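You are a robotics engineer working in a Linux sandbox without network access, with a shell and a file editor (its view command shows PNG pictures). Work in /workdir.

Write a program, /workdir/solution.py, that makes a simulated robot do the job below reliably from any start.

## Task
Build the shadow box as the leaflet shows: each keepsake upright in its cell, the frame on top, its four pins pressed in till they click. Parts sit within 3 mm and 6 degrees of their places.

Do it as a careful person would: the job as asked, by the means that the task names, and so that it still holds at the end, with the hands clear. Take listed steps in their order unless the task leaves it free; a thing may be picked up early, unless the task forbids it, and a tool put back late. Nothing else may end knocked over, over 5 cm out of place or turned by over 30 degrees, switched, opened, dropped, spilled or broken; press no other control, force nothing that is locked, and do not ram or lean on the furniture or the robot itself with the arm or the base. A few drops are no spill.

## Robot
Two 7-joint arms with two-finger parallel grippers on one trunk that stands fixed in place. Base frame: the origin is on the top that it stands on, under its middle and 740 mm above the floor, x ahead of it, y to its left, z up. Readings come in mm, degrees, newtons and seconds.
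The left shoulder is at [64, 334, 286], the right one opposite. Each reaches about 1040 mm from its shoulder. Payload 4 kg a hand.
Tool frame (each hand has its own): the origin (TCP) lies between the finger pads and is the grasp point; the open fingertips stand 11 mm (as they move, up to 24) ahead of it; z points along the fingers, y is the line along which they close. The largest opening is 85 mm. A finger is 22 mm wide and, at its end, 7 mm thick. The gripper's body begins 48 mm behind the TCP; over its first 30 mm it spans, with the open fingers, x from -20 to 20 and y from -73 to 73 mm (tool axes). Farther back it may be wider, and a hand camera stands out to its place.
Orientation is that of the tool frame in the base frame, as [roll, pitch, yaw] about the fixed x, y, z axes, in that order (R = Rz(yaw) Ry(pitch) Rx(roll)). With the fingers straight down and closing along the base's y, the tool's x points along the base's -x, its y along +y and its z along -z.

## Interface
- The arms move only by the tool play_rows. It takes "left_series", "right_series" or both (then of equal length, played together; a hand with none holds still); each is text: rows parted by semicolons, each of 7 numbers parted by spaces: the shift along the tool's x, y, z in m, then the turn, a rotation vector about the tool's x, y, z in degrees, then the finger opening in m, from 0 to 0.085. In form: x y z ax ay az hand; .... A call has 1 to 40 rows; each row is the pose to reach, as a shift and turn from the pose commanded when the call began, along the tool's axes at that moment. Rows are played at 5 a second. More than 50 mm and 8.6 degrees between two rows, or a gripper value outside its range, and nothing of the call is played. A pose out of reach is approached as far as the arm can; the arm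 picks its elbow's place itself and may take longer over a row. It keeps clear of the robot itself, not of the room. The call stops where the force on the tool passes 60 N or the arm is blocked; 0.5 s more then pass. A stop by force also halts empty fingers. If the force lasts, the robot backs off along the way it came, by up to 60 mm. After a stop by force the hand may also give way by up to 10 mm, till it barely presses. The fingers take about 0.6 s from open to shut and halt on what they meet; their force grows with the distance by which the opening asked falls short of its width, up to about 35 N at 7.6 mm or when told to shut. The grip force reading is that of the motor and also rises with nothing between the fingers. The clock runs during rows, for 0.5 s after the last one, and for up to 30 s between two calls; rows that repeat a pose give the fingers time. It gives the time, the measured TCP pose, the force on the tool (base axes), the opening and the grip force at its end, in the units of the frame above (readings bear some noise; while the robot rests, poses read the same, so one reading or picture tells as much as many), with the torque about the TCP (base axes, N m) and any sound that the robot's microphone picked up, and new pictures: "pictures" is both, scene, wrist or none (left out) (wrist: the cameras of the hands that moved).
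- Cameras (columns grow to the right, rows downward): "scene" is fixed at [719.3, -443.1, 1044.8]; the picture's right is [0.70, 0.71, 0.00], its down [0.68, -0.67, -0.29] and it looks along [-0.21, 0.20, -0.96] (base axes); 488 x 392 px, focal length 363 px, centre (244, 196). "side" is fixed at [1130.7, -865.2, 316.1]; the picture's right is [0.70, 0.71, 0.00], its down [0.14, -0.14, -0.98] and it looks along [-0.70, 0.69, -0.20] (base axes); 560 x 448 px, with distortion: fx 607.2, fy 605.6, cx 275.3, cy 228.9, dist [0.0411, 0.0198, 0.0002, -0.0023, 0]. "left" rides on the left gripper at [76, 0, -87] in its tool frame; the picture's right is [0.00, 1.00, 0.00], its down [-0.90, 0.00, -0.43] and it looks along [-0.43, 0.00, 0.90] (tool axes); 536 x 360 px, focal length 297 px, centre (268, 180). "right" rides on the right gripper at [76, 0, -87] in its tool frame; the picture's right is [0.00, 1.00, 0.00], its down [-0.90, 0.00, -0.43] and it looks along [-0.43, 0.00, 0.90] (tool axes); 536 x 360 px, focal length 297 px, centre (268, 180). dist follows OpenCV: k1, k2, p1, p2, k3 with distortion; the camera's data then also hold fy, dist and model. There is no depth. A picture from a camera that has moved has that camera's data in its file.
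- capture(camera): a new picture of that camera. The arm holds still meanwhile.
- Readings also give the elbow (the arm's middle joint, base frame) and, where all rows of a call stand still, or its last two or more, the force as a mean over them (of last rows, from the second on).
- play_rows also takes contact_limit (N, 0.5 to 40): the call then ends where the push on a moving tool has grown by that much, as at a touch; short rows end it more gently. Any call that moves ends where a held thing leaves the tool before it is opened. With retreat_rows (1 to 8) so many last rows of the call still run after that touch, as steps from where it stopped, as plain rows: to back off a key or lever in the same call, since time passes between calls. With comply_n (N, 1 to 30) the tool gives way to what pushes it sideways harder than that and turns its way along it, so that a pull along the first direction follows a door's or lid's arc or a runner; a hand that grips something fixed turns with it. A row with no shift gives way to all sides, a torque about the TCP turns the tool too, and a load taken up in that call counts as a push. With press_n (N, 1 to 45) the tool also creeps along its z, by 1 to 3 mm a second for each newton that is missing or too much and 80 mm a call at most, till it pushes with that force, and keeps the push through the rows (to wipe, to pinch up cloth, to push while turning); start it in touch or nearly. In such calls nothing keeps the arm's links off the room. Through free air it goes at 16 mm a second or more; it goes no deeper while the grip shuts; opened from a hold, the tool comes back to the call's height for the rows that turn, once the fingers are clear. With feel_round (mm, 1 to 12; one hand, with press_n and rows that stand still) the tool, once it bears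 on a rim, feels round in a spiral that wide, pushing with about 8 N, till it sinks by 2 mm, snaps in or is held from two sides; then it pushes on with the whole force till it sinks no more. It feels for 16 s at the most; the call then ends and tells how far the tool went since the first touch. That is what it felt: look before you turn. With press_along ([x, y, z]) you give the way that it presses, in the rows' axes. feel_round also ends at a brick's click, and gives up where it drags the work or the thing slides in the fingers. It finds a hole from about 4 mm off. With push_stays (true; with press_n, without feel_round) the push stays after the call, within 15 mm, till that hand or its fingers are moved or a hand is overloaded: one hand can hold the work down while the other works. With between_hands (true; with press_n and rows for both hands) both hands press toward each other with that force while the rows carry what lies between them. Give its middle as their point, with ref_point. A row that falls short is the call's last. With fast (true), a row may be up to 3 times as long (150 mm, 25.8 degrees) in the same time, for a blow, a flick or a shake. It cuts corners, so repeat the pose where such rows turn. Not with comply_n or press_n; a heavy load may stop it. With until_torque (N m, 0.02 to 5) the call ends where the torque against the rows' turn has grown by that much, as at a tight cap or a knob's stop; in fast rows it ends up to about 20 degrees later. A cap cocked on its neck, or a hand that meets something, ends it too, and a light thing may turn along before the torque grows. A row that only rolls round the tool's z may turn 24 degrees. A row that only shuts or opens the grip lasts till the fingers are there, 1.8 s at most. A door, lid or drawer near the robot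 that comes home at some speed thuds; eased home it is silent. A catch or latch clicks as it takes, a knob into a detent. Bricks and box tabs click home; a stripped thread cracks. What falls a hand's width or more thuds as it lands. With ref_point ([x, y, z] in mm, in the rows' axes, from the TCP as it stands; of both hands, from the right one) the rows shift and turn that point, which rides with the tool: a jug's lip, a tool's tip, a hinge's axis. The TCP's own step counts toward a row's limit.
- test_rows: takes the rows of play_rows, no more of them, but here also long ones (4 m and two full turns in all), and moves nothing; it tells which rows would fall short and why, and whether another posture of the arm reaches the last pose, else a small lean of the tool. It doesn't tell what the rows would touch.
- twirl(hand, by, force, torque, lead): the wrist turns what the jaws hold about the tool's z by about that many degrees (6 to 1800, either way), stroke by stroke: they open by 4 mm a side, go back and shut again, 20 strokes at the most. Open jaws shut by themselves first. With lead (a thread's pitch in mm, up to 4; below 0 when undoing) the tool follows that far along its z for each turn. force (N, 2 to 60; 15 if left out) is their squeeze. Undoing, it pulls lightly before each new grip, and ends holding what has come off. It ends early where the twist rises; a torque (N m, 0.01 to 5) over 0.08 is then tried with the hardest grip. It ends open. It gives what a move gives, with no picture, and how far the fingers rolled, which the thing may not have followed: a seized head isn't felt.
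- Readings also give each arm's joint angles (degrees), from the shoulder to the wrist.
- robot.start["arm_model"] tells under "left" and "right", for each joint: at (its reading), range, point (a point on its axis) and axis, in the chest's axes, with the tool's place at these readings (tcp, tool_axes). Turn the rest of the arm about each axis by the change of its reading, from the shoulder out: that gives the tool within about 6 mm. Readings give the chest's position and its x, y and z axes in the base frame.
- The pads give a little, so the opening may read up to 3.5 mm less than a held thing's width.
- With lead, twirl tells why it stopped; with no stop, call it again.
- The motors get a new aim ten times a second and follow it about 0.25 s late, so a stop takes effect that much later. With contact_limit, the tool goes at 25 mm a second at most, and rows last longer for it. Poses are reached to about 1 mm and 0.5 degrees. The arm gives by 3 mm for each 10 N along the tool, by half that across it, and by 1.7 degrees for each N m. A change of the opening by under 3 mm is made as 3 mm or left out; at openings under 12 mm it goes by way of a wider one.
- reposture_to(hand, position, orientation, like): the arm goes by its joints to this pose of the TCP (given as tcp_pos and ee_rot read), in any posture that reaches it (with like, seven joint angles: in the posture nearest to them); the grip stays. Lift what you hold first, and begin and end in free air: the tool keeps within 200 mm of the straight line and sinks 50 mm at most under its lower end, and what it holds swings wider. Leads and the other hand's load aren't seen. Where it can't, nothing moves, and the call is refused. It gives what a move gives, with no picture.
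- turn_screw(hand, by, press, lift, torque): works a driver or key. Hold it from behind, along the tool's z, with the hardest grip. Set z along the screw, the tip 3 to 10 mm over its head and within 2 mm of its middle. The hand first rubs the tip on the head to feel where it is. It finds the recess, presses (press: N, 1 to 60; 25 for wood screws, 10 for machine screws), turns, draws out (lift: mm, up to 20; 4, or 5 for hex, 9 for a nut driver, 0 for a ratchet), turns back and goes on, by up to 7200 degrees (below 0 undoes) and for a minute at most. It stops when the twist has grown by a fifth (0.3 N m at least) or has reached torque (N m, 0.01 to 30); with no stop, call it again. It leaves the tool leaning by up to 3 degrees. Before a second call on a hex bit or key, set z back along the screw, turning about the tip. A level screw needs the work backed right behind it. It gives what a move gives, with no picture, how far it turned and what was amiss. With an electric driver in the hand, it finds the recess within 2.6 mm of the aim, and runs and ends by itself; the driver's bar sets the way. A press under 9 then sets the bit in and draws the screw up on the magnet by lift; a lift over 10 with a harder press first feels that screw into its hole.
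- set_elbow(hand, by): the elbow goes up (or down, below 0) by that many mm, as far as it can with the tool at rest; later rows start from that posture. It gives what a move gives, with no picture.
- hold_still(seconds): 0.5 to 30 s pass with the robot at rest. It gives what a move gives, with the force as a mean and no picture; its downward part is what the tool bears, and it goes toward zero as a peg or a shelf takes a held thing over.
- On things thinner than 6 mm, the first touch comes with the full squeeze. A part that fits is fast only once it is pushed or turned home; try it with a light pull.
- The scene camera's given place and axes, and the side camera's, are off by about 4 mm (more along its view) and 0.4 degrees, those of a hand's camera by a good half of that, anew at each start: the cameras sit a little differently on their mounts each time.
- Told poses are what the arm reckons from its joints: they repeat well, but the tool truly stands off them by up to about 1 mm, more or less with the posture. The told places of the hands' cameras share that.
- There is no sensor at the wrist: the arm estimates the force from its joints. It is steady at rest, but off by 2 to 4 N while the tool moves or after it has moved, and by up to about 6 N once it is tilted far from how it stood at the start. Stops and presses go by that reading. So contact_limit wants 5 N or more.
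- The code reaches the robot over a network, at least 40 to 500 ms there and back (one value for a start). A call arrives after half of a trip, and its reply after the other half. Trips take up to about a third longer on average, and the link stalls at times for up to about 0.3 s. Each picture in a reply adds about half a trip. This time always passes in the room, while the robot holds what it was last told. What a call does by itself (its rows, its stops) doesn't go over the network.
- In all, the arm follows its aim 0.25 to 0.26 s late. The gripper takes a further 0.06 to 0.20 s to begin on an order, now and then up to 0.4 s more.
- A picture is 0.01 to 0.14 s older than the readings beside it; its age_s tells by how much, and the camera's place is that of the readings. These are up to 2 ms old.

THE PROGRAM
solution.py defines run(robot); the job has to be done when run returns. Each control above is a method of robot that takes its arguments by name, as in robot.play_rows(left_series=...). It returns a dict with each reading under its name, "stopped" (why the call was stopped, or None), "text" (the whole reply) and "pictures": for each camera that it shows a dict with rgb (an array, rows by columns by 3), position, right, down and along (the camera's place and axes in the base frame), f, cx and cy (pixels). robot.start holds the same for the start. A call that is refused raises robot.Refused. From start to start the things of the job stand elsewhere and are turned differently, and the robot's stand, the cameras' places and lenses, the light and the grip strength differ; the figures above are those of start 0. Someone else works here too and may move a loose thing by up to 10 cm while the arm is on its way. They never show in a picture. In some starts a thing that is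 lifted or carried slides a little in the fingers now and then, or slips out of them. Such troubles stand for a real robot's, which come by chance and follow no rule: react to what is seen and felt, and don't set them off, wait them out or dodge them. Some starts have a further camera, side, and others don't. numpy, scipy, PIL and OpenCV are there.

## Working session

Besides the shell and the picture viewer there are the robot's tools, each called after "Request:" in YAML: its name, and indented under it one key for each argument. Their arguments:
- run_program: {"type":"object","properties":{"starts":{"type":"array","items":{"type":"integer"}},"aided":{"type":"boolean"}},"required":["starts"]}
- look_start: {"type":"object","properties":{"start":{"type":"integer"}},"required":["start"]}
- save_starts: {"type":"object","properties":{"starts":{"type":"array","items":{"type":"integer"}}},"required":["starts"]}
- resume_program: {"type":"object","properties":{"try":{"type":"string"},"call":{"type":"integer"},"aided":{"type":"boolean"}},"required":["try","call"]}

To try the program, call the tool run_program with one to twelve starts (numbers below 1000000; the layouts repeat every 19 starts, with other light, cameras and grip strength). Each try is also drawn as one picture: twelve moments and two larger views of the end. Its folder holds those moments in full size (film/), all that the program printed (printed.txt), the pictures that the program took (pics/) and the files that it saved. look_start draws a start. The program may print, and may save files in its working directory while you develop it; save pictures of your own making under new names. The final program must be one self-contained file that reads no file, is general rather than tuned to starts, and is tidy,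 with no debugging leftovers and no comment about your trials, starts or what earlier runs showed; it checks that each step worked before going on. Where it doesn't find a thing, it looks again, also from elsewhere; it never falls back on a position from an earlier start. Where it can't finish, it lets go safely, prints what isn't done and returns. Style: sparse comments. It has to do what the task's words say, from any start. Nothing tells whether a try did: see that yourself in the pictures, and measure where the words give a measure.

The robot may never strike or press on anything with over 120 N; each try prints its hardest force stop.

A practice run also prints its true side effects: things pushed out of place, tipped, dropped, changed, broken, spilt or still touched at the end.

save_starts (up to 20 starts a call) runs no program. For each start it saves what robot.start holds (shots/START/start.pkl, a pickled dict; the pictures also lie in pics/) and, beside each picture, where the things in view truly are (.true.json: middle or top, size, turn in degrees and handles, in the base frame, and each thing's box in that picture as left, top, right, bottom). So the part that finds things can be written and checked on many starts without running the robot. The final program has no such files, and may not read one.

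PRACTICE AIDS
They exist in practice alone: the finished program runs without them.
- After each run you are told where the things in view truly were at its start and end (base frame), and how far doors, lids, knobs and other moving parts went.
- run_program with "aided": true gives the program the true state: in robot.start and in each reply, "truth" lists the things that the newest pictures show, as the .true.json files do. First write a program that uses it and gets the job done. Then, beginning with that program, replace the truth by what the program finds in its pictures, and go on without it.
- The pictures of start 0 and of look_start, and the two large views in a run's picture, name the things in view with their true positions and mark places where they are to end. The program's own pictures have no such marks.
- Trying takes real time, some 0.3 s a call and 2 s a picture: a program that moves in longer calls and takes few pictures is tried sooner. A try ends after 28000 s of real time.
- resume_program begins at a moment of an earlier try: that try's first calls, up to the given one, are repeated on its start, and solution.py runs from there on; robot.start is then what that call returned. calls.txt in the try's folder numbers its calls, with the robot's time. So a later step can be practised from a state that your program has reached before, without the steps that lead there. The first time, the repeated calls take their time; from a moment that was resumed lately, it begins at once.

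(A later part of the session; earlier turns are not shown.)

```bash
cd /workdir; ls; wc -l src/*.py; diff -r src src_ctx12 | head -200
```

```text
__pycache__
base.py
build.py
dev.py
e1.py
e10.py
e11.py
e12.py
e13.py
e14.py
e15.py
e16.py
e17.py
e18.py
e19.py
e2.py
e20.py
e21.py
e22.py
e23.py
e24.py
e25.py
e26.py
e27.py
e28.py
e29.py
e3.py
e30.py
e31.py
e32.py
e33.py
e34.py
e35.py
e36.py
e37.py
e4.py
e5.py
e6.py
e7.py
e8.py
e9.py
ed.py
exp.py
exp_t.py
inhand.py
kin.py
lf.py
lg.py
lib.py
log.txt
mont.py
ortho.py
pics
pl.sh
rs.py
runs
shots
solution.py
src
src_ctx10
src_ctx11
src_ctx12
src_ctx3
src_ctx4
src_ctx5
src_ctx6
src_ctx7
src_ctx8
src_ctx9
start0
t1.py
t10.py
t11.py
t12.py
t13.py
t14.py
t15.py
t16.py
t17.py
t18.py
t19.py
t2.py
t20.py
t21.py
t22.py
t23.py
t24.py
t25.py
t26.py
t27.py
t28.py
t29.py
t3.py
t30.py
t31.py
t32.py
t33.py
t34.py
t35.py
t36.py
t37.py
t38.py
t39.py
t4.py
t40.py
t5.py
t6.py
t7.py
t8.py
t9.py
trace.txt
tt.py
v
   122 src/a_geometry.py
   234 src/b_arm.py
   263 src/c_vision.py
   487 src/d_parts.py
   323 src/e_bench.py
   706 src/f_job.py
  2135 total
diff -r src/d_parts.py src_ctx12/d_parts.py
15a16
> GLARE = np.float32([0, 25, 55])[:, None, None]
44c45
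<     contrast, colour, probes, glare = 10., None, [], (0, 25, 55)
---
>     contrast, colour, probes = 10., None, []
58c59
<                 scores.append(alike(colours[seen], np.minimum(np.add.outer(self.glare, [paint]), 255), 1.5).mean(1))
---
>                 scores.append(alike(colours[seen], np.add(paint, GLARE), 1.5).mean(1))
256,259d256
< class Compass(Tile):
<     glare = (0, 25, 55, 100, 140)
< 
< 
272,277d268
<     def in_cell(self, view, cell):
<         """The bare floor passes for its wood, but not for its pale plate."""
<         likeness, T = super().in_cell(view, cell)
<         plate = view.colours(apply(T, edges_of(rectangle(42, 34), 0, 4)[:, :3]))[0]
<         return likeness * (np.mean(plate[:, 2] > 0.57 * plate[:, 0]) > 0.3), T
< 
468c459
<     Compass("compass", (31, 29, 26), 14.5, [(0, 0, 0, 26, 6), (90, 0, 2.5, 31, 3.5)], np.vstack([disc(13), rectangle(6, 5, 0, 15.5)]),
---
>     Tile("compass", (31, 29, 26), 14.5, [(0, 0, 0, 26, 6), (90, 0, 2.5, 31, 3.5)], np.vstack([disc(13), rectangle(6, 5, 0, 15.5)]),
diff -r src/f_job.py src_ctx12/f_job.py
9c9
<         self.rack, self.lengthwise, self.filled = None, 0., []
---
>         self.rack, self.lengthwise = None, 0.
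91,101d90
<     def make_room(self, pinch):
<         """The shut fingers come down to a flat divider and open there, which eases aside what stands close by."""
<         arm = self.working
<         low = min((raised(pinch, 7.5) @ shift(0, y) for y in (0, -3, 3)), key=lambda T: self.clash(T, 8))
<         arm.travel(raised(low, 40), self.carry, 0)
<         arm.move(low, stride=4, contact_limit=8)
<         st(arm, 'shut')
<         for opening in (12, 20, 28, 38):
<             arm.move(at_height(pinch, arm.aim[2, 3]), opening)
<         st(arm, 'spread')
< 
111c100
<         self.make_room(goals[0])
---
>         right.travel(raised(goals[0], 25), self.carry, 34)
216,217d204
<             if fit.pose[2, 3] < 24 and any(apart(fit.pose, self.case @ cell) < 25 for cell in self.filled):
<                 return 0.
264c251
<         z = max(min(self.level(p) for p in apply(T, Tile.bodies[0])), min(self.level(T[:3, 3]), BOARD_TOP)) + 2.5
---
>         z = min(self.level(p) for p in apply(T, Tile.bodies[0])) + 2.5
435c422
<                 return self.filled.append(cell)
---
>                 return
```

```bash
cd /workdir; cat dev.py; cat build.py; cat exp.py
```

```text
# ---- dev
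import pickle, sys, traceback
np.set_printoptions(precision=2, suppress=True, linewidth=200, legacy='1.25')
def info(T): return np.round([*T[:3, 3], yaw_of(T), tilt_of(T)], 1)
def log(*a): open('log.txt', 'a').write(' '.join(f'{x:.2f}' if isinstance(x, (float, np.floating)) else str(x) for x in a) + '\n')
_look = Arm.look
NV = [0]
def _kept(self):
    view = _look(self)
    f = sys._getframe(1)
    name = f.f_code.co_name
    if name in ('look_at', 'hover', 'scan'): name = f.f_back.f_code.co_name + '/' + name
    name = f'{NV[0]} {name}'
    log(f'    #{name}', self.side[0], 'call', getattr(self.robot, 'n', 0)); NV[0] += 1
    pickle.dump(dict(name=name, rgb=view.rgb.astype(np.uint8), told=view.told, f=view.f, side=self.side,
        mount=self.mount, corr=self.correction, width=self.width, gain=self.gain), open('views.pkl', 'ab'))
    return view
Arm.look = _kept
_read = Arm.read
def _traced(self, reply):
    _read(self, reply)
    extra = [l for l in reply['text'].split('\n') if l.split(':')[0].replace('left_', '').replace('right_', '') not in
             ('time', 'tcp_pos', 'ee_rot', 'force', 'moment', 'grip_width', 'grip_force', 'joint angles', 'elbow', 'chest position', 'chest axes', 'stops so far', 'mean force') and 'joints allow' not in l]
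    open('trace.txt', 'a').write(f"{getattr(self.robot, 'n', 0)} {reply['time']} {self.side} at {self.at[:3,3]} rot {reply[self.side+'_ee_rot']} q {self.q} F {self.force} w {self.width} {extra}\n")
Arm.read = _traced
def st(a, n=''):
    r = a.reply
    log('  ', n, 'at', a.at[:3, 3], 'err', between(a.aim, a.at).round(1), 'F', a.force, 'w', a.width, (r['stopped'] or '')[:70], [l[:90] for l in r['text'].split('\n') if 'reach' in l or 'sound' in l or 'hear' in l] or '')
class Counting:
    """dev: counts calls so that checkpoints can be resumed"""
    def __init__(self, robot, n=0): self.r, self.n = robot, n
    def __getattr__(self, k):
        v = getattr(self.r, k)
        if k in ('start', 'Refused'): return v
        def f(**kw):
            self.n += 1
            return v(**kw)
        return f
def checkpoint(job, name):
    d = dict(job.__dict__); d['left'], d['right'] = dict(job.left.__dict__), dict(job.right.__dict__); d['working'] = job.working.side
    d['views'], d['loose'] = {}, []
    d.pop('top'); d.pop('robot')
    for s in ('left', 'right'): d[s].pop('reply'); d[s].pop('chain'); d[s].pop('robot')
    pickle.dump((job.robot.n, d), open(f'cp_{name}.pkl', 'wb')); log('    cp', name, 'call', job.robot.n)
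def restore(robot, run, name):
    import glob
    n, d = pickle.load(open(glob.glob(f'/workdir/runs/{run}*/cp_{name}.pkl')[0], 'rb'))
    job = Job.__new__(Job); job.filled = CELLS[:max(0, 14 - name)]; job.lost = []; job.__dict__.update(d); job.robot = Counting(robot, n)
    for s in ('left', 'right'):
        a = Arm.__new__(Arm); a.__dict__.update(d[s]); a.robot = job.robot; a.chain = Chain(robot.start, s); a.reply = robot.start; setattr(job, s, a)
    job.working = getattr(job, d['working']); job.views = {}
    job.top = FRAME if job.height > RIM else CASE
    return job
def resume(robot, run, left, count=99):
    job = restore(robot, run, left)
    work(job, job.steps()[-left:][:count])
_run = run
def run(robot):
    try: _run(Counting(robot))
    except Exception as e: log('SETBACK CRASH', traceback.format_exc()); print('CRASH', repr(e)[:100])
import sys,glob,re
src=''.join(open(p).read() for p in sorted(glob.glob('/workdir/src/*.py')))
if len(sys.argv)==1:
    src=''.join(l for l in src.splitlines(True) if not re.match(r'\s*(log|st|checkpoint)\(',l))
open('/workdir/solution.py','w').write(src+''.join(open(p).read() for p in sys.argv[1:]))
import runpy; runpy.run_path('/workdir/solution.py')

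import os, random
_sq = Job.square_up
ST = dict(n=0)
def _drop(self, held, wall):
    ST['n'] += 1
    placed = ST.setdefault('placed', 0)
    if placed == ST['which'] and not ST.get('done'):
        ST['done'] = True
        arm = self.working
        goal = at_height(self.case @ wall @ inv(held), self.carry)
        way = arm.route(goal, self.carry)
        f = ST['f']
        if f > 0: arm.play(way[:max(1, int(len(way) * f))])
        else: arm.move(shift(0, ST['side'] * 4) @ arm.aim)
        log('DROP', placed, f, info(arm.at @ held))
        arm.grip(20)
        raise Setback("dropped")
    return _sq(self, held, wall)
Job.square_up = _drop
_fd = Job.fit_divider
def _fit(self, *a):
    _fd(self, *a); ST['placed'] = ST.get('placed', 0) + 1
Job.fit_divider = _fit
def run(robot):
    m = re.findall(r'start(\d+)', os.getcwd())
    k = int(m[-1]) if m else random.randrange(1000)
    ST.update(which=(1, 3, 0, 2)[k % 2 + 2 * (k % 8 > 5)], f=(0, 0, .3, .4, .6, .7, 1., .15)[k % 8], side=(1, -1)[k % 3 > 0])
    log('EXP', os.getcwd(), k, ST)
    try:
        job = Job(Counting(robot)); work(job, job.steps()[:8])
    except Exception as e: log('SETBACK CRASH', traceback.format_exc()); print('CRASH', repr(e)[:100])
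```

```bash
cd /workdir; sed -n 1,330p src/f_job.py
```

```text
# ---------------------------------------------------------------- the job

class Job(Bench):

    def __init__(self, robot):
        super().__init__(robot)
        self.rack, self.lengthwise, self.filled = None, 0., []
        self.pressed = self.laid = 0

    def steps(self):
        return [("finding the case", self.begin),
                ("setting up the left camera", partial(self.calibrate, self.left)),
                ("setting up the right camera", partial(self.calibrate, self.right)),
                ("finding the kit", self.survey),
                *((f"a {size} divider", partial(self.fit_divider, k)) for k, size in enumerate(("long", "long", "short", "short"))),
                *(("the " + tile.name, partial(self.fit_tile, tile, cell)) for tile, cell in zip(TILES, CELLS)),
                ("the frame", self.fit_frame),
                *(("a pin", self.fit_pin) for _ in HOLES)]

    def begin(self):
        self.left.move(at_height(self.left.aim, 380))
        self.left.reposture(PARKED["left"])
        self.right.reposture(READY["right"])
        self.working = self.right
        self.find_case()
        self.find_board([self.views[0], self.views[1]])

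    def survey(self):
        list(self.scan([k for k in range(4) if k not in self.views]))
        self.find_board([self.views[0], self.views[1]])
        racks = search(RACK, [self.views[2], self.views[3]], BENCH, RACK_TOP - 8, 2., range(-90, 90, 3))
        self.rack = np.median([T[:3, 3] for T in racks], 0)
        log('rack', self.rack)

    # ---- dividers

    def find_dividers(self, length):
        """Lengths and poses of those that stand in the rack; it looks on till it sees one of this length, or all if one is lost."""
        standing = []
        for yaw, distance in ((270, 220), (90, 220), (270, 320), (90, 320)):
            view = self.look_at(self.rack, distance, [yaw], -3, 150)
            self.mask(view, self.rack)
            standing += [(n, T) for n, T in standing_dividers(view, around(shift(*self.rack), distance / 2))
                         if not covers(Box(self.case, 99, 87), T[:3, 3])]
            log('dividers', [(n, info(T)) for n, T in standing])
            if not self.lost and any(n == length for n, _ in standing):
                break
        return standing

    def find_stray(self, k, standing, anywhere):
        """Looks for a divider outside the rack and its grooves: where one was last let go and, if asked, all over."""
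        def strays(views, box):
            for view, body in product(views, known):
                view.hide(body, margin=2)
            return strays_in(views, box, SLOTS[k][0])

        def places():
            yield from self.lost
            for view in self.scan() if anywhere else ():
                yield from (fit.pose for fit in strays([view], BENCH)[:2] if fit.score > 0.25)

        tried = []
        frame = FRAME.spot(next(self.scan([3])), BENCH, [27])
        self.look_at_case(300)
        known = [apply(frame.pose, body) for body in FRAME.bodies if frame.score > 0.4]
        known += [apply(T, Divider(n).bodies[0]) for n, T in standing + [(n, self.case @ raised(S, WALL - RIM)) for n, S in SLOTS[:k]]]
        for T in places():
            if all(apart(T, other) > 40 for other in tried):
                tried.append(T)
                self.use(self.right)
                views = [self.look_at(T[:3, 3], 230, yaw_of(T) + np.add(side, (0, -20, 20)), 0, 150) for side in (90, -90)]
                fit = strays(views, around(T, 140))[0]
                log('  stray', info(T), '->', info(fit.pose), fit.part.on_edge, fit.score)
                if fit.score > 0.35:
                    return fit.part, fit.part.upright(views, fit.pose)
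        return None, None

    def take_standing(self, part, T, grasp):
        arm = self.working
        T = min((T @ turn(z=a) for a in (0, 180)), key=lambda T: self.effort(arm, T @ grasp))
        arm.travel(raised(T @ grasp, 30), self.carry, 18)
        fit = Fit(part, [arm.look()], T, [1, 2, .1, .1, .1, 1])
        log('  seen', between(T, fit.pose), fit.share, fit.count)
        if fit.share < 0.35:
            raise Setback("it is no longer where it was")
        self.take(fit.pose @ grasp, 3, 15, bulky=True)
        arm.move(raised(arm.aim, 14), stride=6)

    def make_room(self, pinch):
        """The shut fingers come down to a flat divider and open there, which eases aside what stands close by."""
        arm = self.working
        low = min((raised(pinch, 7.5) @ shift(0, y) for y in (0, -3, 3)), key=lambda T: self.clash(T, 8))
        arm.travel(raised(low, 40), self.carry, 0)
        arm.move(low, stride=4, contact_limit=8)
        st(arm, 'shut')
        for opening in (12, 20, 28, 38):
            arm.move(at_height(pinch, arm.aim[2, 3]), opening)
        st(arm, 'spread')

    def take_flat(self, part, T, grasp, standing):
        """The right hand lifts the divider by its edges and passes it to the left, which takes it by its faces."""
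        left, right = self.left, self.right
        others, options = [Box(P, n / 2, 3.5) for n, P in standing], []
        for pinch in part.pinches():
            goals = [T @ pinch.pose, PASSING @ pinch.pose]
            cost = pinch.cost + 3 * self.clash(raised(goals[0], 2), 34, others) - goals[0][2, 3] / 8
            options.append((cost + sum(self.effort(right, goal) for goal in goals), right, pinch, goals))
        _, goals = self.choose(options)
        self.make_room(goals[0])
        held = inv(self.take(goals[0], 26, 8, squeeze=6, bulky=True)) @ T
        right.travel(goals[1], self.carry)
        taking = right.at @ held @ grasp
        left.travel(taking @ shift(z=-45), 0, 22)
        if not (left.move(taking, stride=5, contact_limit=8) and left.grip(0) > 1.5):
            left.grip(22)
            left.move(taking @ shift(z=-45))
            left.travel(PARKED["left"], exactly=False)
            raise Setback("it was not passed to the left hand")
        st(left, 'passed')
        right.grip(40)
        right.move(right.aim @ shift(z=-60))
        self.source, left.bulky, right.bulky = self.case @ shift(0, 81, 26) @ grasp, True, False
        self.use(left)

    def take_divider(self, k, grasp):
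        """One that has strayed comes first, as it may be in the way, unless it lies at the foot of its twin."""
        self.use(self.right)
        length = SLOTS[k][0]
        standing = self.find_dividers(length)
        racked = [T for n, T in standing if n == length]
        part, T = self.find_stray(k, standing, not racked) if self.lost or not racked else (None, None)
        self.lost = [T] if part else []
        if racked and (not part or T[2, 3] < 18 and min(apart(T, twin) for twin in racked) < 45):
            return self.take_standing(Divider(length, 18), racked[0], grasp)
        if not part:
            raise Setback("it is not to be seen")
        if part.on_edge:
            self.take_standing(part, T, grasp)
        else:
            self.take_flat(part, T, grasp, standing)
        self.lost = []

    def fit_divider(self, k):
        length, slot = SLOTS[k]
        grasp = shift(length / 2 - 75, 0, -11) @ pointing(180, 20) @ shift(z=-fingertip(3))
        self.take_divider(k, grasp)
        arm, held = self.working, inv(grasp)
        slot = min((slot @ turn(z=a) for a in (0, 180)),
                   key=lambda S: self.effort(arm, self.case @ S @ grasp) + abs(between(arm.aim @ held, self.case @ S)[5]) / 180)
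        near, far = (pose(slot[:3, 3] * side, slot[:3, :3]) for side in (3.16, -3.16))
        wall = near if self.effort(arm, self.case @ near @ grasp) < self.effort(arm, self.case @ far @ grasp) + 2 else far
        for attempt in range(8):
            held = self.hover(slot @ shift(-5, 7, 32), self.square_up(held, wall), Divider(length))
            if self.lower_divider(self.case @ slot @ shift(self.lengthwise), held, (-1) ** attempt):
                return self.release(16)
        raise Setback("it does not go into its grooves")

    def square_up(self, held, wall):
        """Presses the divider flat on a wall of the case, as it may have slid or turned in the fingers."""
        arm = self.working
        self.hover(wall @ shift(z=26 + 18), held)
        if arm.move(self.case @ wall @ shift(z=26 - 12) @ inv(held), stride=3, contact_limit=12):
            raise Setback("it does not come down on the case")
        st(arm, 'on wall %.1f' % ((arm.at @ held)[2, 3] - RIM - 26))
        pressed = raised(arm.aim, -4)
        arm.play([pressed @ shift(z=18) @ turn(y=a) @ shift(z=-18) for a in (0, 2.4, 2.4, -2, -2, 1.5, 1.5, -1, -1, .5, 0, 0)])
        st(arm, 'rocked %.1f' % ((arm.at @ held)[2, 3] - RIM - 26))
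        arm.play([raised(arm.at, -0.7)] * 2)
        st(arm, 'eased %.1f' % ((arm.at @ held)[2, 3] - RIM - 26))
        held = inv(arm.at) @ levelled(arm.at @ held, RIM + 26)
        arm.move(raised(arm.aim, 7), stride=4)
        return held

    def lower_divider(self, slot, held, side):
        """Rolled, one bottom edge finds both grooves and draws the loose case into line. False if it came back up."""
        def tool(across, height, roll=0, along=0):
            return slot @ shift(along, side * across, height) @ turn(-side * roll) @ shift(0, -side * 1.5, 26) @ inv(held)

        def caught():
            """1 or -1 where that end bears on the rim and tips the hand, else 0."""
            pitch = between(arm.aim, arm.at)[4]
            return np.copysign(1, pitch) * (arm.at[2, 3] - arm.aim[2, 3] + 2 * abs(pitch) > 1.4)

        def short_by():
            return (arm.at @ held)[2, 3] - WALL

        arm = self.working
        arm.move(tool(-0.3, 2, 14))
        arm.through([tool(0.3, -1.5, 14), tool(3, -2.2, 14), tool(3, -2.6, 7), tool(2.6, -3.6)], 0.8, 1.5)
        st(arm, 'entered')
        if end := caught():
            self.lengthwise = np.clip(self.lengthwise - end, -2.5, 2.5)
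            slot = slot @ shift(-2 * end)
            arm.through([tool(1.5, -3.2), tool(1.5, -3.2, 0, -end), tool(2.6, -3.6)], 0.6, 1.5)
            st(arm, 'entered again')
        if not caught():
            arm.through([tool(1.9, -6)], 0.8, 1.5)
            arm.move(tool(1.9, -31.5), stride=2, contact_limit=8)
            if 1 < short_by() < 5:
                arm.move(tool(1.9, -32.5), stride=1, contact_limit=14)
            st(arm, 'down %.1f' % short_by())
            if short_by() < 1.5:
                return True
        arm.move(at_height(arm.aim, self.carry), stride=4)
        return False

    # ---- tiles

    def best_of(self, fits):
        """Score and pose of a tile's best match; it counts less if it floats, or where a close look found nothing."""
        def score(fit):
            gap = min(p[2] - self.level(p) for p in apply(fit.pose, Tile.bodies[0]))
            missed = any(apart(fit.pose, T) < 15 for T in self.false)
            if fit.pose[2, 3] < 24 and any(apart(fit.pose, self.case @ cell) < 25 for cell in self.filled):
                return 0.
            return fit.score / (1 + (max(0, gap - 3) / 4) ** 2) * (0.6 if missed else 1)

        return max(((score(fit), fit.pose) for fit in fits), key=lambda match: match[0], default=(0, None))

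    def locate(self, tile):
        """From the views at hand, or else in the free cells and then all over the bench."""
        slack = [5, 5, 1, 1, 1, 8]
        score, T = self.best_of(fit for view in self.views.values() for fit in tile.spot(view, BENCH, [9], 2., slack))
        log('  located', info(T) if score else None, score)
        if score > 0.4:
            return T
        self.use(self.right)
        view, fits = self.look_at_case(230), []
        for cell in CELLS[TILES.index(tile):]:
            if tile.likest([view], tile.both_ways(self.case @ cell))[0] > 0.5 and (T := self.inspect(tile, cell)) is not None:
                return T
        for view in chain([view], self.scan((0, 2, 4, 1, 5, 3))):
            fits += tile.spot(view, BENCH, [9, 36], 2., slack)
            score, T = self.best_of(fits)
            log('  located', info(T), score)
            if score > 0.45:
                break
        if score < 0.22:
            raise Setback("it is not to be seen")
        return T

    def takes(self, tile, T):
        for arm, grasp in product((self.right, self.left), tile.grasps):
            cost = grasp.cost + 0.5 * (arm is self.left) + 0.3 * (arm is not self.working) + self.effort(arm, T @ grasp.pose)
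            if cost < np.inf:
                yield cost + self.clash(T @ grasp.pose, grasp.width + 8), arm, grasp

    def setting(self, arm, grasp, cell):
        """The cost of setting a tile in the cell with this grasp, and the tool's poses for it."""
        goals = [self.case @ P @ grasp.pose for P in (entry(cell, 0, 0, 10), cell)]
        return fouling(cell, cell @ grasp.pose, grasp.width + 4) / 10 + max(self.effort(arm, T) for T in goals), goals

    def ways_to_cell(self, tile, cell, T):
        options = []
        for cost, arm, grasp in self.takes(tile, T):
            effort, goals = self.setting(arm, grasp, cell)
            options.append((cost + effort, arm, grasp, [T @ grasp.pose] + goals))
        return options

    def afloat(self, T, view):
        """A plate that a grip has narrowed looks farther away, as if it had sunk into its ground."""
        z = max(min(self.level(p) for p in apply(T, Tile.bodies[0])), min(self.level(T[:3, 3]), BOARD_TOP)) + 2.5
        return T if T[2, 3] > z - 1.5 else flat(*view.point_at(view.project(T[:3, 3]), z), yaw_of(T))

    def see_tile(self, tile, T):
        """The tile's pose in a fresh view from close by, where it was last seen at T."""
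        view, slack, in_case = self.working.look(), [3, 3, 4, 8, 8, 6], self.level(T[:3, 3]) == self.case[2, 3]
        self.mask(view, T[:3, 3])
        self.false = [P for P in self.false if apart(P, T) > 15]
        fits = [tile.match([view], T, slack)]
        if self.best_of(fits)[0] < 0.6:
            fits += tile.spot(view, around(T, 70), [T[2, 3] - 5, T[2, 3] + 3], 1., slack)
        score, seen = self.best_of(fits)
        log('  seen', info(seen), score)
        if score > (0.25 if in_case else 0.48):
            return tile.nearest(seen if in_case else self.afloat(seen, view), T)
        if in_case and tile.likest([view], [T])[0] > 0.6:
            return T
        self.false.append(T)
        raise Setback("it is no longer where it was")

    def take_tile(self, tile, T, ways):
        """Takes the tile by the best of the ways that there are from its pose; tells the grasp and the tool's goal."""
        for _ in range(5):
            grasp, goals = self.choose(ways(T))
            arm, over = self.working, raised(goals[0], 35)
            arm.travel(over, self.carry if apart(over, arm.aim) > 30 else 0, 70)
            before, T = T, self.see_tile(tile, T)
            change = between(before, T)
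            if norm(change[:3]) < 5 and norm(change[3:]) < 5:
                play = next((play for play in (12, 8) if self.clash(T @ grasp.pose, grasp.width + play) == 0), 5)
                self.take(T @ grasp.pose, grasp.width, play, tile.squeeze)
                return grasp, goals[-1]
        raise Setback("its place cannot be made out")

    def wedged(self, T):
        """Whether the plate of a tile reaches into the far end of the bar."""
        top, x, y = self.boxes()[1]
        p = apply(inv(top) @ T, edges_of(rectangle(54, 46), 0, 4)[:, :3])
        return T[2, 3] < 18 and np.min([x - p[:, 0], p[:, 0] - 40, y - np.abs(p[:, 1])], 0).max() > 4.5

    def plate_grasp(self, T):
        """The tool's pose round a tile's plate on the board, the jaws closing along the bar."""
        yaw = yaw_of(self.board) + wrap(yaw_of(T) - yaw_of(self.board), 90)
        return flat(*T[:2, 3], BOARD_TOP + 0.3, yaw) @ shift(0, -6) @ pointing(90) @ shift(z=-fingertip(54))

    def wriggle(self, hold):
        """The hands draw apart while the right one twists the plate to and fro. True once the pull has gone."""
        def pull():
            return (left.force - right.force) @ along / 2

        left, right, along = self.left, self.right, self.board[:3, 0]
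        start, pivot = raised(right.aim, -2), shift(*(right.at[:3, 3] + self.board[:3, :3] @ (-14, 24, 0)))
        for gap, twists in ((18, ()), (36, ()), (36, (-8, -16, -22, -16, -8, 0, 8, 16, 8, 0))):
            drawn = shift(*along * gap / 2)
            way = [drawn @ pivot @ turn(z=a) @ inv(pivot) @ start for a in twists] or right.line(drawn @ start, stride=2)
            if not self.play_both(left.line(inv(drawn) @ hold, stride=2), way):
                return False
            st(right, 'pull %.1f' % pull())
            if pull() < 5:
                return right.width > 44
        return False

    def work_loose(self, tile, T):
        """Frees a wedged tile while the left hand holds the bar, and lays it on the board."""
        left, right = self.left, self.right
        x, y, _ = self.bare_spots(next(self.scan([0])), 42)[0]
        hold = self.board @ shift(-50, 122.5, BAR_TOP - BOARD_TOP - 9) @ pointing(0, -25) @ shift(z=-fingertip(24))
```

```bash
cd /workdir; sed -n 330,706p src/f_job.py
```

```text
        hold = self.board @ shift(-50, 122.5, BAR_TOP - BOARD_TOP - 9) @ pointing(0, -25) @ shift(z=-fingertip(24))
        right.travel(raised(self.plate_grasp(T), 45), self.carry, 70)
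        T, freed = self.see_tile(tile, T), False
        if not self.wedged(T):
            return
        aside = shift(-40, 110, 120) @ hold
        try:
            left.travel(aside, 0, 34)
            left.travel(raised(hold, 20), self.carry)
            if not (left.move(hold, stride=3, contact_limit=8) and left.grip(10) > 19):
                raise Setback("the bar cannot be held")
            for _ in range(10):
                right.travel(raised(self.plate_grasp(T), 22), 0, 64)
                right.move(self.plate_grasp(T), stride=3, contact_limit=8)
                right.grip(57)
                freed = right.grip(40) > 44 and self.wriggle(hold)
                if freed:
                    right.rise(right.aim[2, 3] + 30, 4)
                    break
                self.play_both(left.line(hold, stride=2), right.line(right.at, stride=2))
                right.grip(64)
                right.rise(right.aim[2, 3] + 45, 4)
                right.travel(raised(self.plate_grasp(T), 45), 0, 70)
                T = self.see_tile(tile, T)
        finally:
            if left.holds():
                left.move(hold, stride=2)
            left.grip(34)
            left.travel(aside, self.carry, exactly=False)
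            left.travel(PARKED["left"], exactly=False)
            self.views = {}
        if not freed:
            raise Setback("it is wedged in the bar")
        self.lay(shift(x, y, BOARD_TOP + 0.8) @ pointing(yaw_of(right.aim @ DOWN)) @ shift(z=-fingertip(54)))

    def bring_near(self, tile, cell, T):
        """A tile that no hand takes to its cell with ease is first laid out on the board. Tells its pose."""
        direct = min((way[0] for way in self.ways_to_cell(tile, cell, T)), default=np.inf) + len(self.failed)
        if direct < 4:
            return T
        spots = self.bare_spots(next(self.scan([0])), 42)
        easy = sorted(((grasp.cost + self.setting(arm, grasp, cell)[0], arm, grasp)
                       for arm, grasp in product((self.right, self.left), tile.grasps)), key=lambda way: way[0])[:6]
        ends = [(min(cost + self.effort(arm, P @ grasp.pose) for cost, arm, grasp in easy), P)
                for P in (flat(x, y, z + 2.5, yaw) for (x, y, z), yaw in product(spots, range(0, 360, 30)))]

        def ways(T):
            return self.transfers(T, self.takes(tile, T), ends)

        log('  relay', direct, min((way[0] for way in ways(T)), default=np.inf), np.array(spots).round().tolist())
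        if min((way[0] for way in ways(T)), default=np.inf) > direct - 1:
            return T
        grasp, goal = self.take_tile(tile, T, ways)
        self.lay(goal)
        return goal @ inv(grasp.pose)

    def set_tile(self, tile, cell, grasp):
        """One corner dips into the cell and slides into the cell's corner; the tile is levelled there and lowered."""
        def tool(place, opening=grasp.width):
            T = place @ inv(held)
            return self.case @ raised(T, fouling(cell, T, opening))

        arm, held = self.working, inv(grasp.pose)
        for _ in range(5):
            held = self.hover(entry(cell, -3.5, 13, 10), held, tile)
            arm.move(tool(entry(cell, -3.5, 3, 10)), stride=3)
            arm.through([tool(entry(cell, *stop)) for stop in ((-3.5, -6.5, 10), (3.5, -6.5, 10), (2, -6.5, 10), (2, -7, 0))], 1.5, 2)
            st(arm, 'entered')
            if arm.at[2, 3] - arm.aim[2, 3] < 2:
                low = at_height(entry(cell, 2, 0, 0), cell[2, 3] + 0.5) @ inv(held)
                drop = fouling(cell, raised(cell, 0.5) @ inv(held), grasp.width + 4)
                goal = self.case @ raised(low, min(drop, 16))
                arm.move(goal, stride=3, contact_limit=6)
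                st(arm, 'down %.0f, short by %.1f' % (drop, arm.at[2, 3] - goal[2, 3]))
                if (arm.at @ held)[2, 3] < max(WALL - 12, (goal @ held)[2, 3] + 3):
                    return self.release(grasp.width + 4)
            arm.move(raised(arm.aim, 22), stride=3)
        raise Setback("it does not go into its cell")

    def inspect(self, tile, cell):
        """The pose in which the tile has come to rest in this cell, or None."""
        view = self.look_at((self.case @ cell)[:3, 3], 170)
        if not self.see_case(view):
            self.regain_case(view)
            view = self.look_at((self.case @ cell)[:3, 3], 170)
        likeness, T = tile.in_cell(view, self.case @ cell)
        log('  rests', between(self.case @ cell, T), likeness)
        return T if likeness > 0.5 else None

    def fit_tile(self, tile, cell):
        def seated(T):
            return norm(between(self.case @ cell, tile.nearest(T, self.case @ cell))) < 6

        T = self.locate(tile)
        if self.wedged(T):
            self.work_loose(tile, T)
            T = self.locate(tile)
        for _ in range(3):
            if not seated(T):
                T = self.bring_near(tile, cell, T)
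                self.set_tile(tile, cell, self.take_tile(tile, T, partial(self.ways_to_cell, tile, cell))[0])
            T = self.inspect(tile, cell)
            if T is None:
                break
            if seated(T):
                return self.filled.append(cell)
        raise Setback("it does not lie flat in its cell")

    # ---- frame

    def find_frame(self):
        for view in self.scan((3, 2, 0, 4)):
            fit = FRAME.spot(view, BENCH, (27, 49, 15))
            log('frame', info(fit.pose), fit.score)
            if fit.score > 0.4:
                self.use(self.right)
                view = self.look_at(fit.pose[:3, 3], 265, lean=15, row=140)
                fit = FRAME.near(view, FRAME.match(view, fit.pose, [4, 4, 3, 2, 2, 3]).pose)
                log('frame', info(fit.pose), fit.score)
                if fit.score > 0.4:
                    return view, fit.pose
        raise Setback("it is not to be seen")

    def take_frame(self):
        """Takes the frame by one rail; tells the grasp and the frame's seat in the case's axes."""
        view, T = self.find_frame()
        arm, options = self.right, []
        for grasp, a in product(FRAME.grasps, (0, 180)):
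            goals = [T @ grasp.pose, self.case @ flat(0, 0, 12, a) @ grasp.pose]
            cost = grasp.cost + sum(self.effort(arm, goal) for goal in goals) + self.clash(goals[0], 27)
            options.append((cost + norm(between(*goals)[3:]) / 90, arm, grasp, goals))
        grasp, goals = self.choose(options)
        arm.travel(raised(goals[0], 25), self.carry, 85)
        close = arm.look()
        if Fit(FRAME, [close], T, [1, 1, .5, .2, .2, .5]).share < 0.5:
            raise Setback("it is no longer where it was")
        self.take(Fit(FRAME, [close, view], T, [2, 2, 1, .5, .5, 2]).pose @ grasp.pose, grasp.width, 11, bulky=True)
        return grasp, inv(self.case) @ goals[1] @ inv(grasp.pose)

    def fit_frame(self):
        """Tilted a little, one corner of the lip finds its corner of the case first."""
        grasp, seat = self.take_frame()
        arm = self.working
        rail, ahead = np.round(grasp.pose[:2, 3] / 90), np.round(grasp.pose[:2, 0])
        held = self.hover(seat @ shift(*(35 * ahead - 24 * rail), 20), inv(grasp.pose), FRAME)
        x, y = rail + ahead
        corner = shift(86 * x, 74 * y, -15)
        stops = [self.case @ seat @ shift(x * toward, y * toward, height) @ corner @ turn(-y * tilt, x * tilt) @ inv(held @ corner)
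                 for toward, height, tilt in ((-2.5, 14, 1.5), (-2.5, 6, 1.5), (-2.5, 1.2, 1.5), (1.5, 1.2, 1.5), (0.5, 0.5, 0), (0, -0.5, 0))]
        arm.through(stops[:2], 6, 2)
        arm.through(stops[2:], 0.8, 0.4)
        st(arm, 'down')
        self.release(grasp.width + 11)
        for distance, lean in ((250, 15), (290, 28), (270, 0)):
            view = self.look_at(self.case[:3, 3], distance, lean=lean, row=140)
            fit = FRAME.near(view, FRAME.spot(view, around(self.case, 240), [RIM + 12]).pose)
            heights = apply(fit.pose, lifted(HOLES, 0))[:, 2]
            log('  frame on', between(self.case, fit.pose), fit.score, heights)
            if fit.score > 0.75:
                break
        if fit.score < 0.4 or heights.max() > RIM + 13.3 or heights.min() < RIM + 9:
            raise Setback("it does not sit in the case")
        self.top, self.height, self.case = FRAME, heights.mean(), levelled(fit.pose, RIM)
        self.carry = 120.

    # ---- pins

    def footing(self, point):
        """The height of what a pin's head lies on; beside the board it could not lie so near the edge."""
        return max(self.level(point), BOARD_TOP * covers(Box(self.board, 128, 145), point))

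    def pin_views(self):
        """The glass comes last, as brass keepsakes show through it."""
        for view in self.scan((0, 1, 4, 5, 2, 3)):
            view.hide(apply(self.case, prism(rectangle(200, 176), -RIM, 25)))
            yield view
        self.use(self.right)
        yield self.look_at_case(200)

    def find_pin(self):
        """A loose pin as seen from close by, and that view."""
        views = self.pin_views()
        while True:
            while not self.loose:
                view = next(views, None)
                if view is None:
                    self.false = []
                    raise Setback("no loose pin is to be seen")
                self.loose = [fit for fit in pins_in(view, BENCH, self.footing) if all(apart(fit.pose, T) > 12 for T in self.false)]
                log('pins', [(f.stance, *f.pose[:3, 3].round().tolist(), round(heading_of(f.pose)), round(float(f.score), 2)) for f in self.loose])
            easy = (fit for fit in self.loose if any(way[0] < 13 for way in self.ways_with_pin(fit)))
            fit = next(easy, self.loose[0])
            self.loose.remove(fit)
            self.false.append(fit.pose)
            self.choose(self.ways_with_pin(fit))
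            close, view = self.look_at_pin(fit)
            if close:
                self.false.pop()
                return close, view

    def look_at_pin(self, fit):
        view = self.look_at(apply(fit.pose, (0, 0, 2)), 130, lean=10)
        found = pins_in(view, around(fit.pose, 30), self.footing)
        log('  close', [(f.stance, *f.pose[:3, 3].round(1).tolist(), round(heading_of(f.pose)), round(float(f.score), 2)) for f in found])
        return min((f for f in found if f.score > 0.55), key=lambda f: apart(f.pose, fit.pose), default=None), view

    def ways_with_pin(self, fit):
        """Grasps that bring the pin to a free hole, or that lay it out for such a grasp."""
        T, both = fit.pose, (self.right, self.left)
        others = [Box(levelled(other.pose, other.pose[2, 3] + 12), 10, 10) for other in self.loose if apart(other.pose, T) > 8]
        holes = [self.case @ flat(*HOLES[k], 22, a) for k in range(4) if k not in self.pinned for a in range(0, 360, 10)]
        holes = [((max(P[1, 3] for P in holes) - hole[1, 3]) / 60, hole) for hole in holes]

        def takes(arms, grasps):
            costs = [grasp.cost + 3 * self.clash(T @ grasp.pose, grasp.width + 4, others) for grasp in grasps]
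            for arm in arms:
                ways = ((costs[k] + (arm is self.left) + self.effort(arm, T @ grasps[k].pose), arm, grasps[k])
                        for k in np.argsort(costs))
                yield from islice((way for way in ways if way[0] < np.inf), 60)

        if fit.stance == "standing":
            return self.transfers(T, takes(both, grasps_round(shift(z=-1.1), (0, -10, -20, 10))), holes, self.awkward)
        if fit.stance == "upended":
            toppling = [(cost, raised(P, 2) @ shift(z=5.5) @ turn(y=-50) @ shift(z=-5.5)) for cost, P in self.layouts()]
            return self.transfers(T, takes(both, grasps_round(upended((0, 0, 6.5)), (20, -20))), toppling)
        yaws = [wrap(yaw_of(P) - heading_of(T), 90) for P in (self.board, self.case)]
        return (self.transfers(T, takes(both[:1], grasps_to_insert()), holes, self.awkward)
                + self.transfers(T, takes(both, grasps_to_shift(yaws)), self.layouts()))

    def awkward(self, T):
        """0 where the hand's camera faces the case's middle and the lug under the hand is well clear of the frame."""
        facing = apply(T, (0, 0, 20)) - apply(T, (76, 0, -87))
        lug = max(self.level(p) + 8 - p[2] for p in apply(T, LUG))
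        return (1 - unit(facing[:2]) @ unit((self.case - T)[:2, 3])) / 2 + max(0, lug) / 4

    def layouts(self):
        """Costs and poses of a pin laid on the board for the right hand."""
        spots = [apply(self.board, (x, y, 6.5)) for x, y in product((20, 60), (-40, 0, 40))]
        spot = max(spots, key=lambda p: min([60] + [norm(p - fit.pose[:3, 3]) for fit in self.loose]) + p[0] / 10)
        grasp = grasps_to_insert()[0].pose
        return [(4 + 6 * self.laid + self.effort(self.right, P @ grasp), P) for P in (lying(spot, a) for a in range(0, 360, 30))]

    def take_pin(self, fit, view):
        """Tells the pin's pose in the hand and where it is to go."""
        grasp, goals = self.choose(self.ways_with_pin(fit))
        arm, pin, T = self.working, fit.part, fit.pose
        arm.travel(raised(goals[0], 30), self.carry, 60)
        close = arm.look()
        self.mask(close, T[:3, 3], behind=False)
        if close.colours(apply(T, np.vstack(pin.bodies)))[1].mean() > 0.5:
            slack = [.5, 2, 2, 5, 3, .1] if fit.stance == "lying" else [2, 2, .5, .1, .1, .1]
            T = Fit(pin, [view, close] if view.arm is arm else [close], T, slack, (6, 3, 2, 2)).pose
            log('  two views', between(fit.pose, T), pin.overlap(close, brass_in(close), T))
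            if pin.overlap(close, brass_in(close), T) < 0.4:
                raise Setback("it is no longer where it was")
        resting = lying(apply(T, (0, 0, 5.5)), heading_of(T)) if fit.stance == "lying" else at_height(T, fit.pose[2, 3])
        gripped = self.take(resting @ grasp.pose, grasp.width, 5, squeeze=grasp.width - 4, least=9)
        return inv(gripped) @ T, goals[1] @ inv(grasp.pose)

    def see_hole(self, k, view):
        hole = at_height(self.case, self.height) @ shift(*HOLES[k])
        fit = Fit(HOLE, [view], hole, [2, 2, .01, .01, .01, .01], (6, 3, 2))
        log('  hole', between(hole, fit.pose)[:2], fit.share, fit.count)
        if fit.share < 0.7 or fit.count < 6.5 or apart(fit.pose, hole) > 3:
            return False
        self.case = shift(*(fit.pose - hole)[:2, 3]) @ self.case
        return True

    def insert_pin(self, held, end):
        arm, end = self.working, inv(self.case) @ end
        k = norm(HOLES - end[:2, 3], axis=1).argmin()
        square = turn(z=-np.degrees(np.arctan2(held[1, 0], held[1, 1])))
        held, touching = held @ square, flat(*HOLES[k], self.height - RIM + 19, yaw_of(end)) @ square
        for _ in range(3):
            held = self.hover(raised(touching, 14), held, LYING, partial(self.see_hole, k))
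            if self.feel_for_hole(self.case @ touching @ inv(held), held):
                self.pinned.append(k)
                return self.release(22)
        raise Setback("it does not go into its hole")

    def feel_for_hole(self, goal, held):
        """One camera leaves the tip's distance in doubt; where the tip misses, the height of the touch settles it."""
        def sinks(T):
            arm.move(raised(T, 5), stride=4)
            arm.move(raised(T, -6), stride=1.2, contact_limit=7)
            st(arm, 'peck %.1f' % (T[2, 3] - arm.at[2, 3]))
            return arm.at[2, 3] < T[2, 3] - 4.5

        arm = self.working
        sight = apply(goal @ held, (0, 0, -19)) - apply(goal, arm.mount[:3, 3])
        x, y = unit(sight[:2])
        for along, across in ((0, 0), (0, 0), (2.2, 0), (-2.2, 0), (0, 2.2), (0, -2.2), (4.4, 0), (-4.4, 0)):
            T = shift(x * along - y * across, y * along + x * across) @ goal
            if sinks(T):
                arm.move(raised(T, -13), stride=1.5, contact_limit=12)
                st(arm, 'in %.1f' % (T[2, 3] - arm.at[2, 3]))
                return arm.at[2, 3] < T[2, 3] - 6.5
            early = arm.at[2, 3] + 0.7 - goal[2, 3]
            if abs(early) > 6:
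                raise Setback("it does not sit in the fingers as it should")
            if along == across == 0:
                goal = shift(*sight * early / sight[2]) @ goal
            arm.move(raised(arm.aim, 5), stride=3)
        return False

    def press_pin(self, k):
        """Shut fingers press the head down, harder step by step, till it clicks. They stir a pin that hangs on an edge."""
        arm = self.working
        ways = [shift(*HOLES[k], self.height - RIM + 12) @ pointing(yaw) @ shift(z=-fingertip(0)) for yaw in range(0, 360, 20)]
        home = min(ways, key=lambda T: self.effort(arm, self.case @ T) + 2 * self.awkward(self.case @ T)
                   + norm(between(arm.aim, self.case @ T)[3:]) / 200)
        arm.move(at_height(arm.aim, max(arm.aim[2, 3], 120)), 0)
        self.hover(raised(home, 36))
        home = self.case @ home
        arm.move(raised(home, 16), stride=6)
        left = 0.
        for depth in (-4, *range(-4, 33, 3)):
            drift = np.clip((arm.at - home)[:2, 3] - arm.force[:2] / 5, -2, 2)
            goal = shift(*-drift) @ at_height(arm.aim, home[2, 3] - depth)
            stirring = [shift(x, y) @ goal for x, y in disc(3, sides=12) if left > 6]
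            arm.play(arm.line(goal, stride=2) + stirring + [goal] * 2)
            left, clicked = arm.at[2, 3] - home[2, 3], "snap" in arm.reply["text"]
            st(arm, 'pressed %.1f' % left)
            if clicked or (left < 0.5 and depth > 7) or arm.force[2] > 48 or arm.reply["stopped"]:
                break
        arm.move(raised(home, 30), stride=4)
        if left < -4 and not clicked:
            self.pinned.remove(k)
            raise Setback("it is not in its hole")
        if left >= 0.5 and not clicked:
            raise Setback("it does not click")

    def fit_pin(self):
        for _ in range(4):
            if len(self.pinned) > self.pressed:
                self.press_pin(self.pinned[-1])
                self.pressed, self.laid = self.pressed + 1, 0
                return
            fit, view = self.find_pin()
            held, end = self.take_pin(fit, view)
            if tilt_of(end) < 45:
                self.insert_pin(held, end)
            else:
                self.lay(end @ inv(held))
                self.laid += 1
                fit.stance, fit.pose = "lying", lying(apply(end, (0, 0, 5.5)), heading_of(end))
                self.loose.insert(0, fit)
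        raise Setback("it cannot be brought to a hole")


def succeeds(robot, name, task):
    try:
        task()
        return True
    except (Setback, robot.Refused, ValueError, cv2.error) as setback:
        print(f"{name}: {setback}")
        log('SETBACK', name, setback, '' if isinstance(setback, Setback) else 'BUG ' + traceback.format_exc())
        return False


def work(job, steps):
    robot, failures = job.robot, 0
    while steps and failures < 8:
        log('STEP', steps[0][0], job.working.reply['time'])
        if succeeds(robot, *steps[0]):
            steps, failures, job.failed, job.planned, job.false = steps[1:], 0, [], [], []
            checkpoint(job, len(steps))
        else:
            failures += 1
            succeeds(robot, "clearing the hand", job.recover)
    succeeds(robot, "raising the hand", job.rest)
    print("Not done: " + ", ".join(name for name, _ in steps) if steps else "The shadow box is built.")


def run(robot):
    job = Job(robot)
    work(job, job.steps())
```

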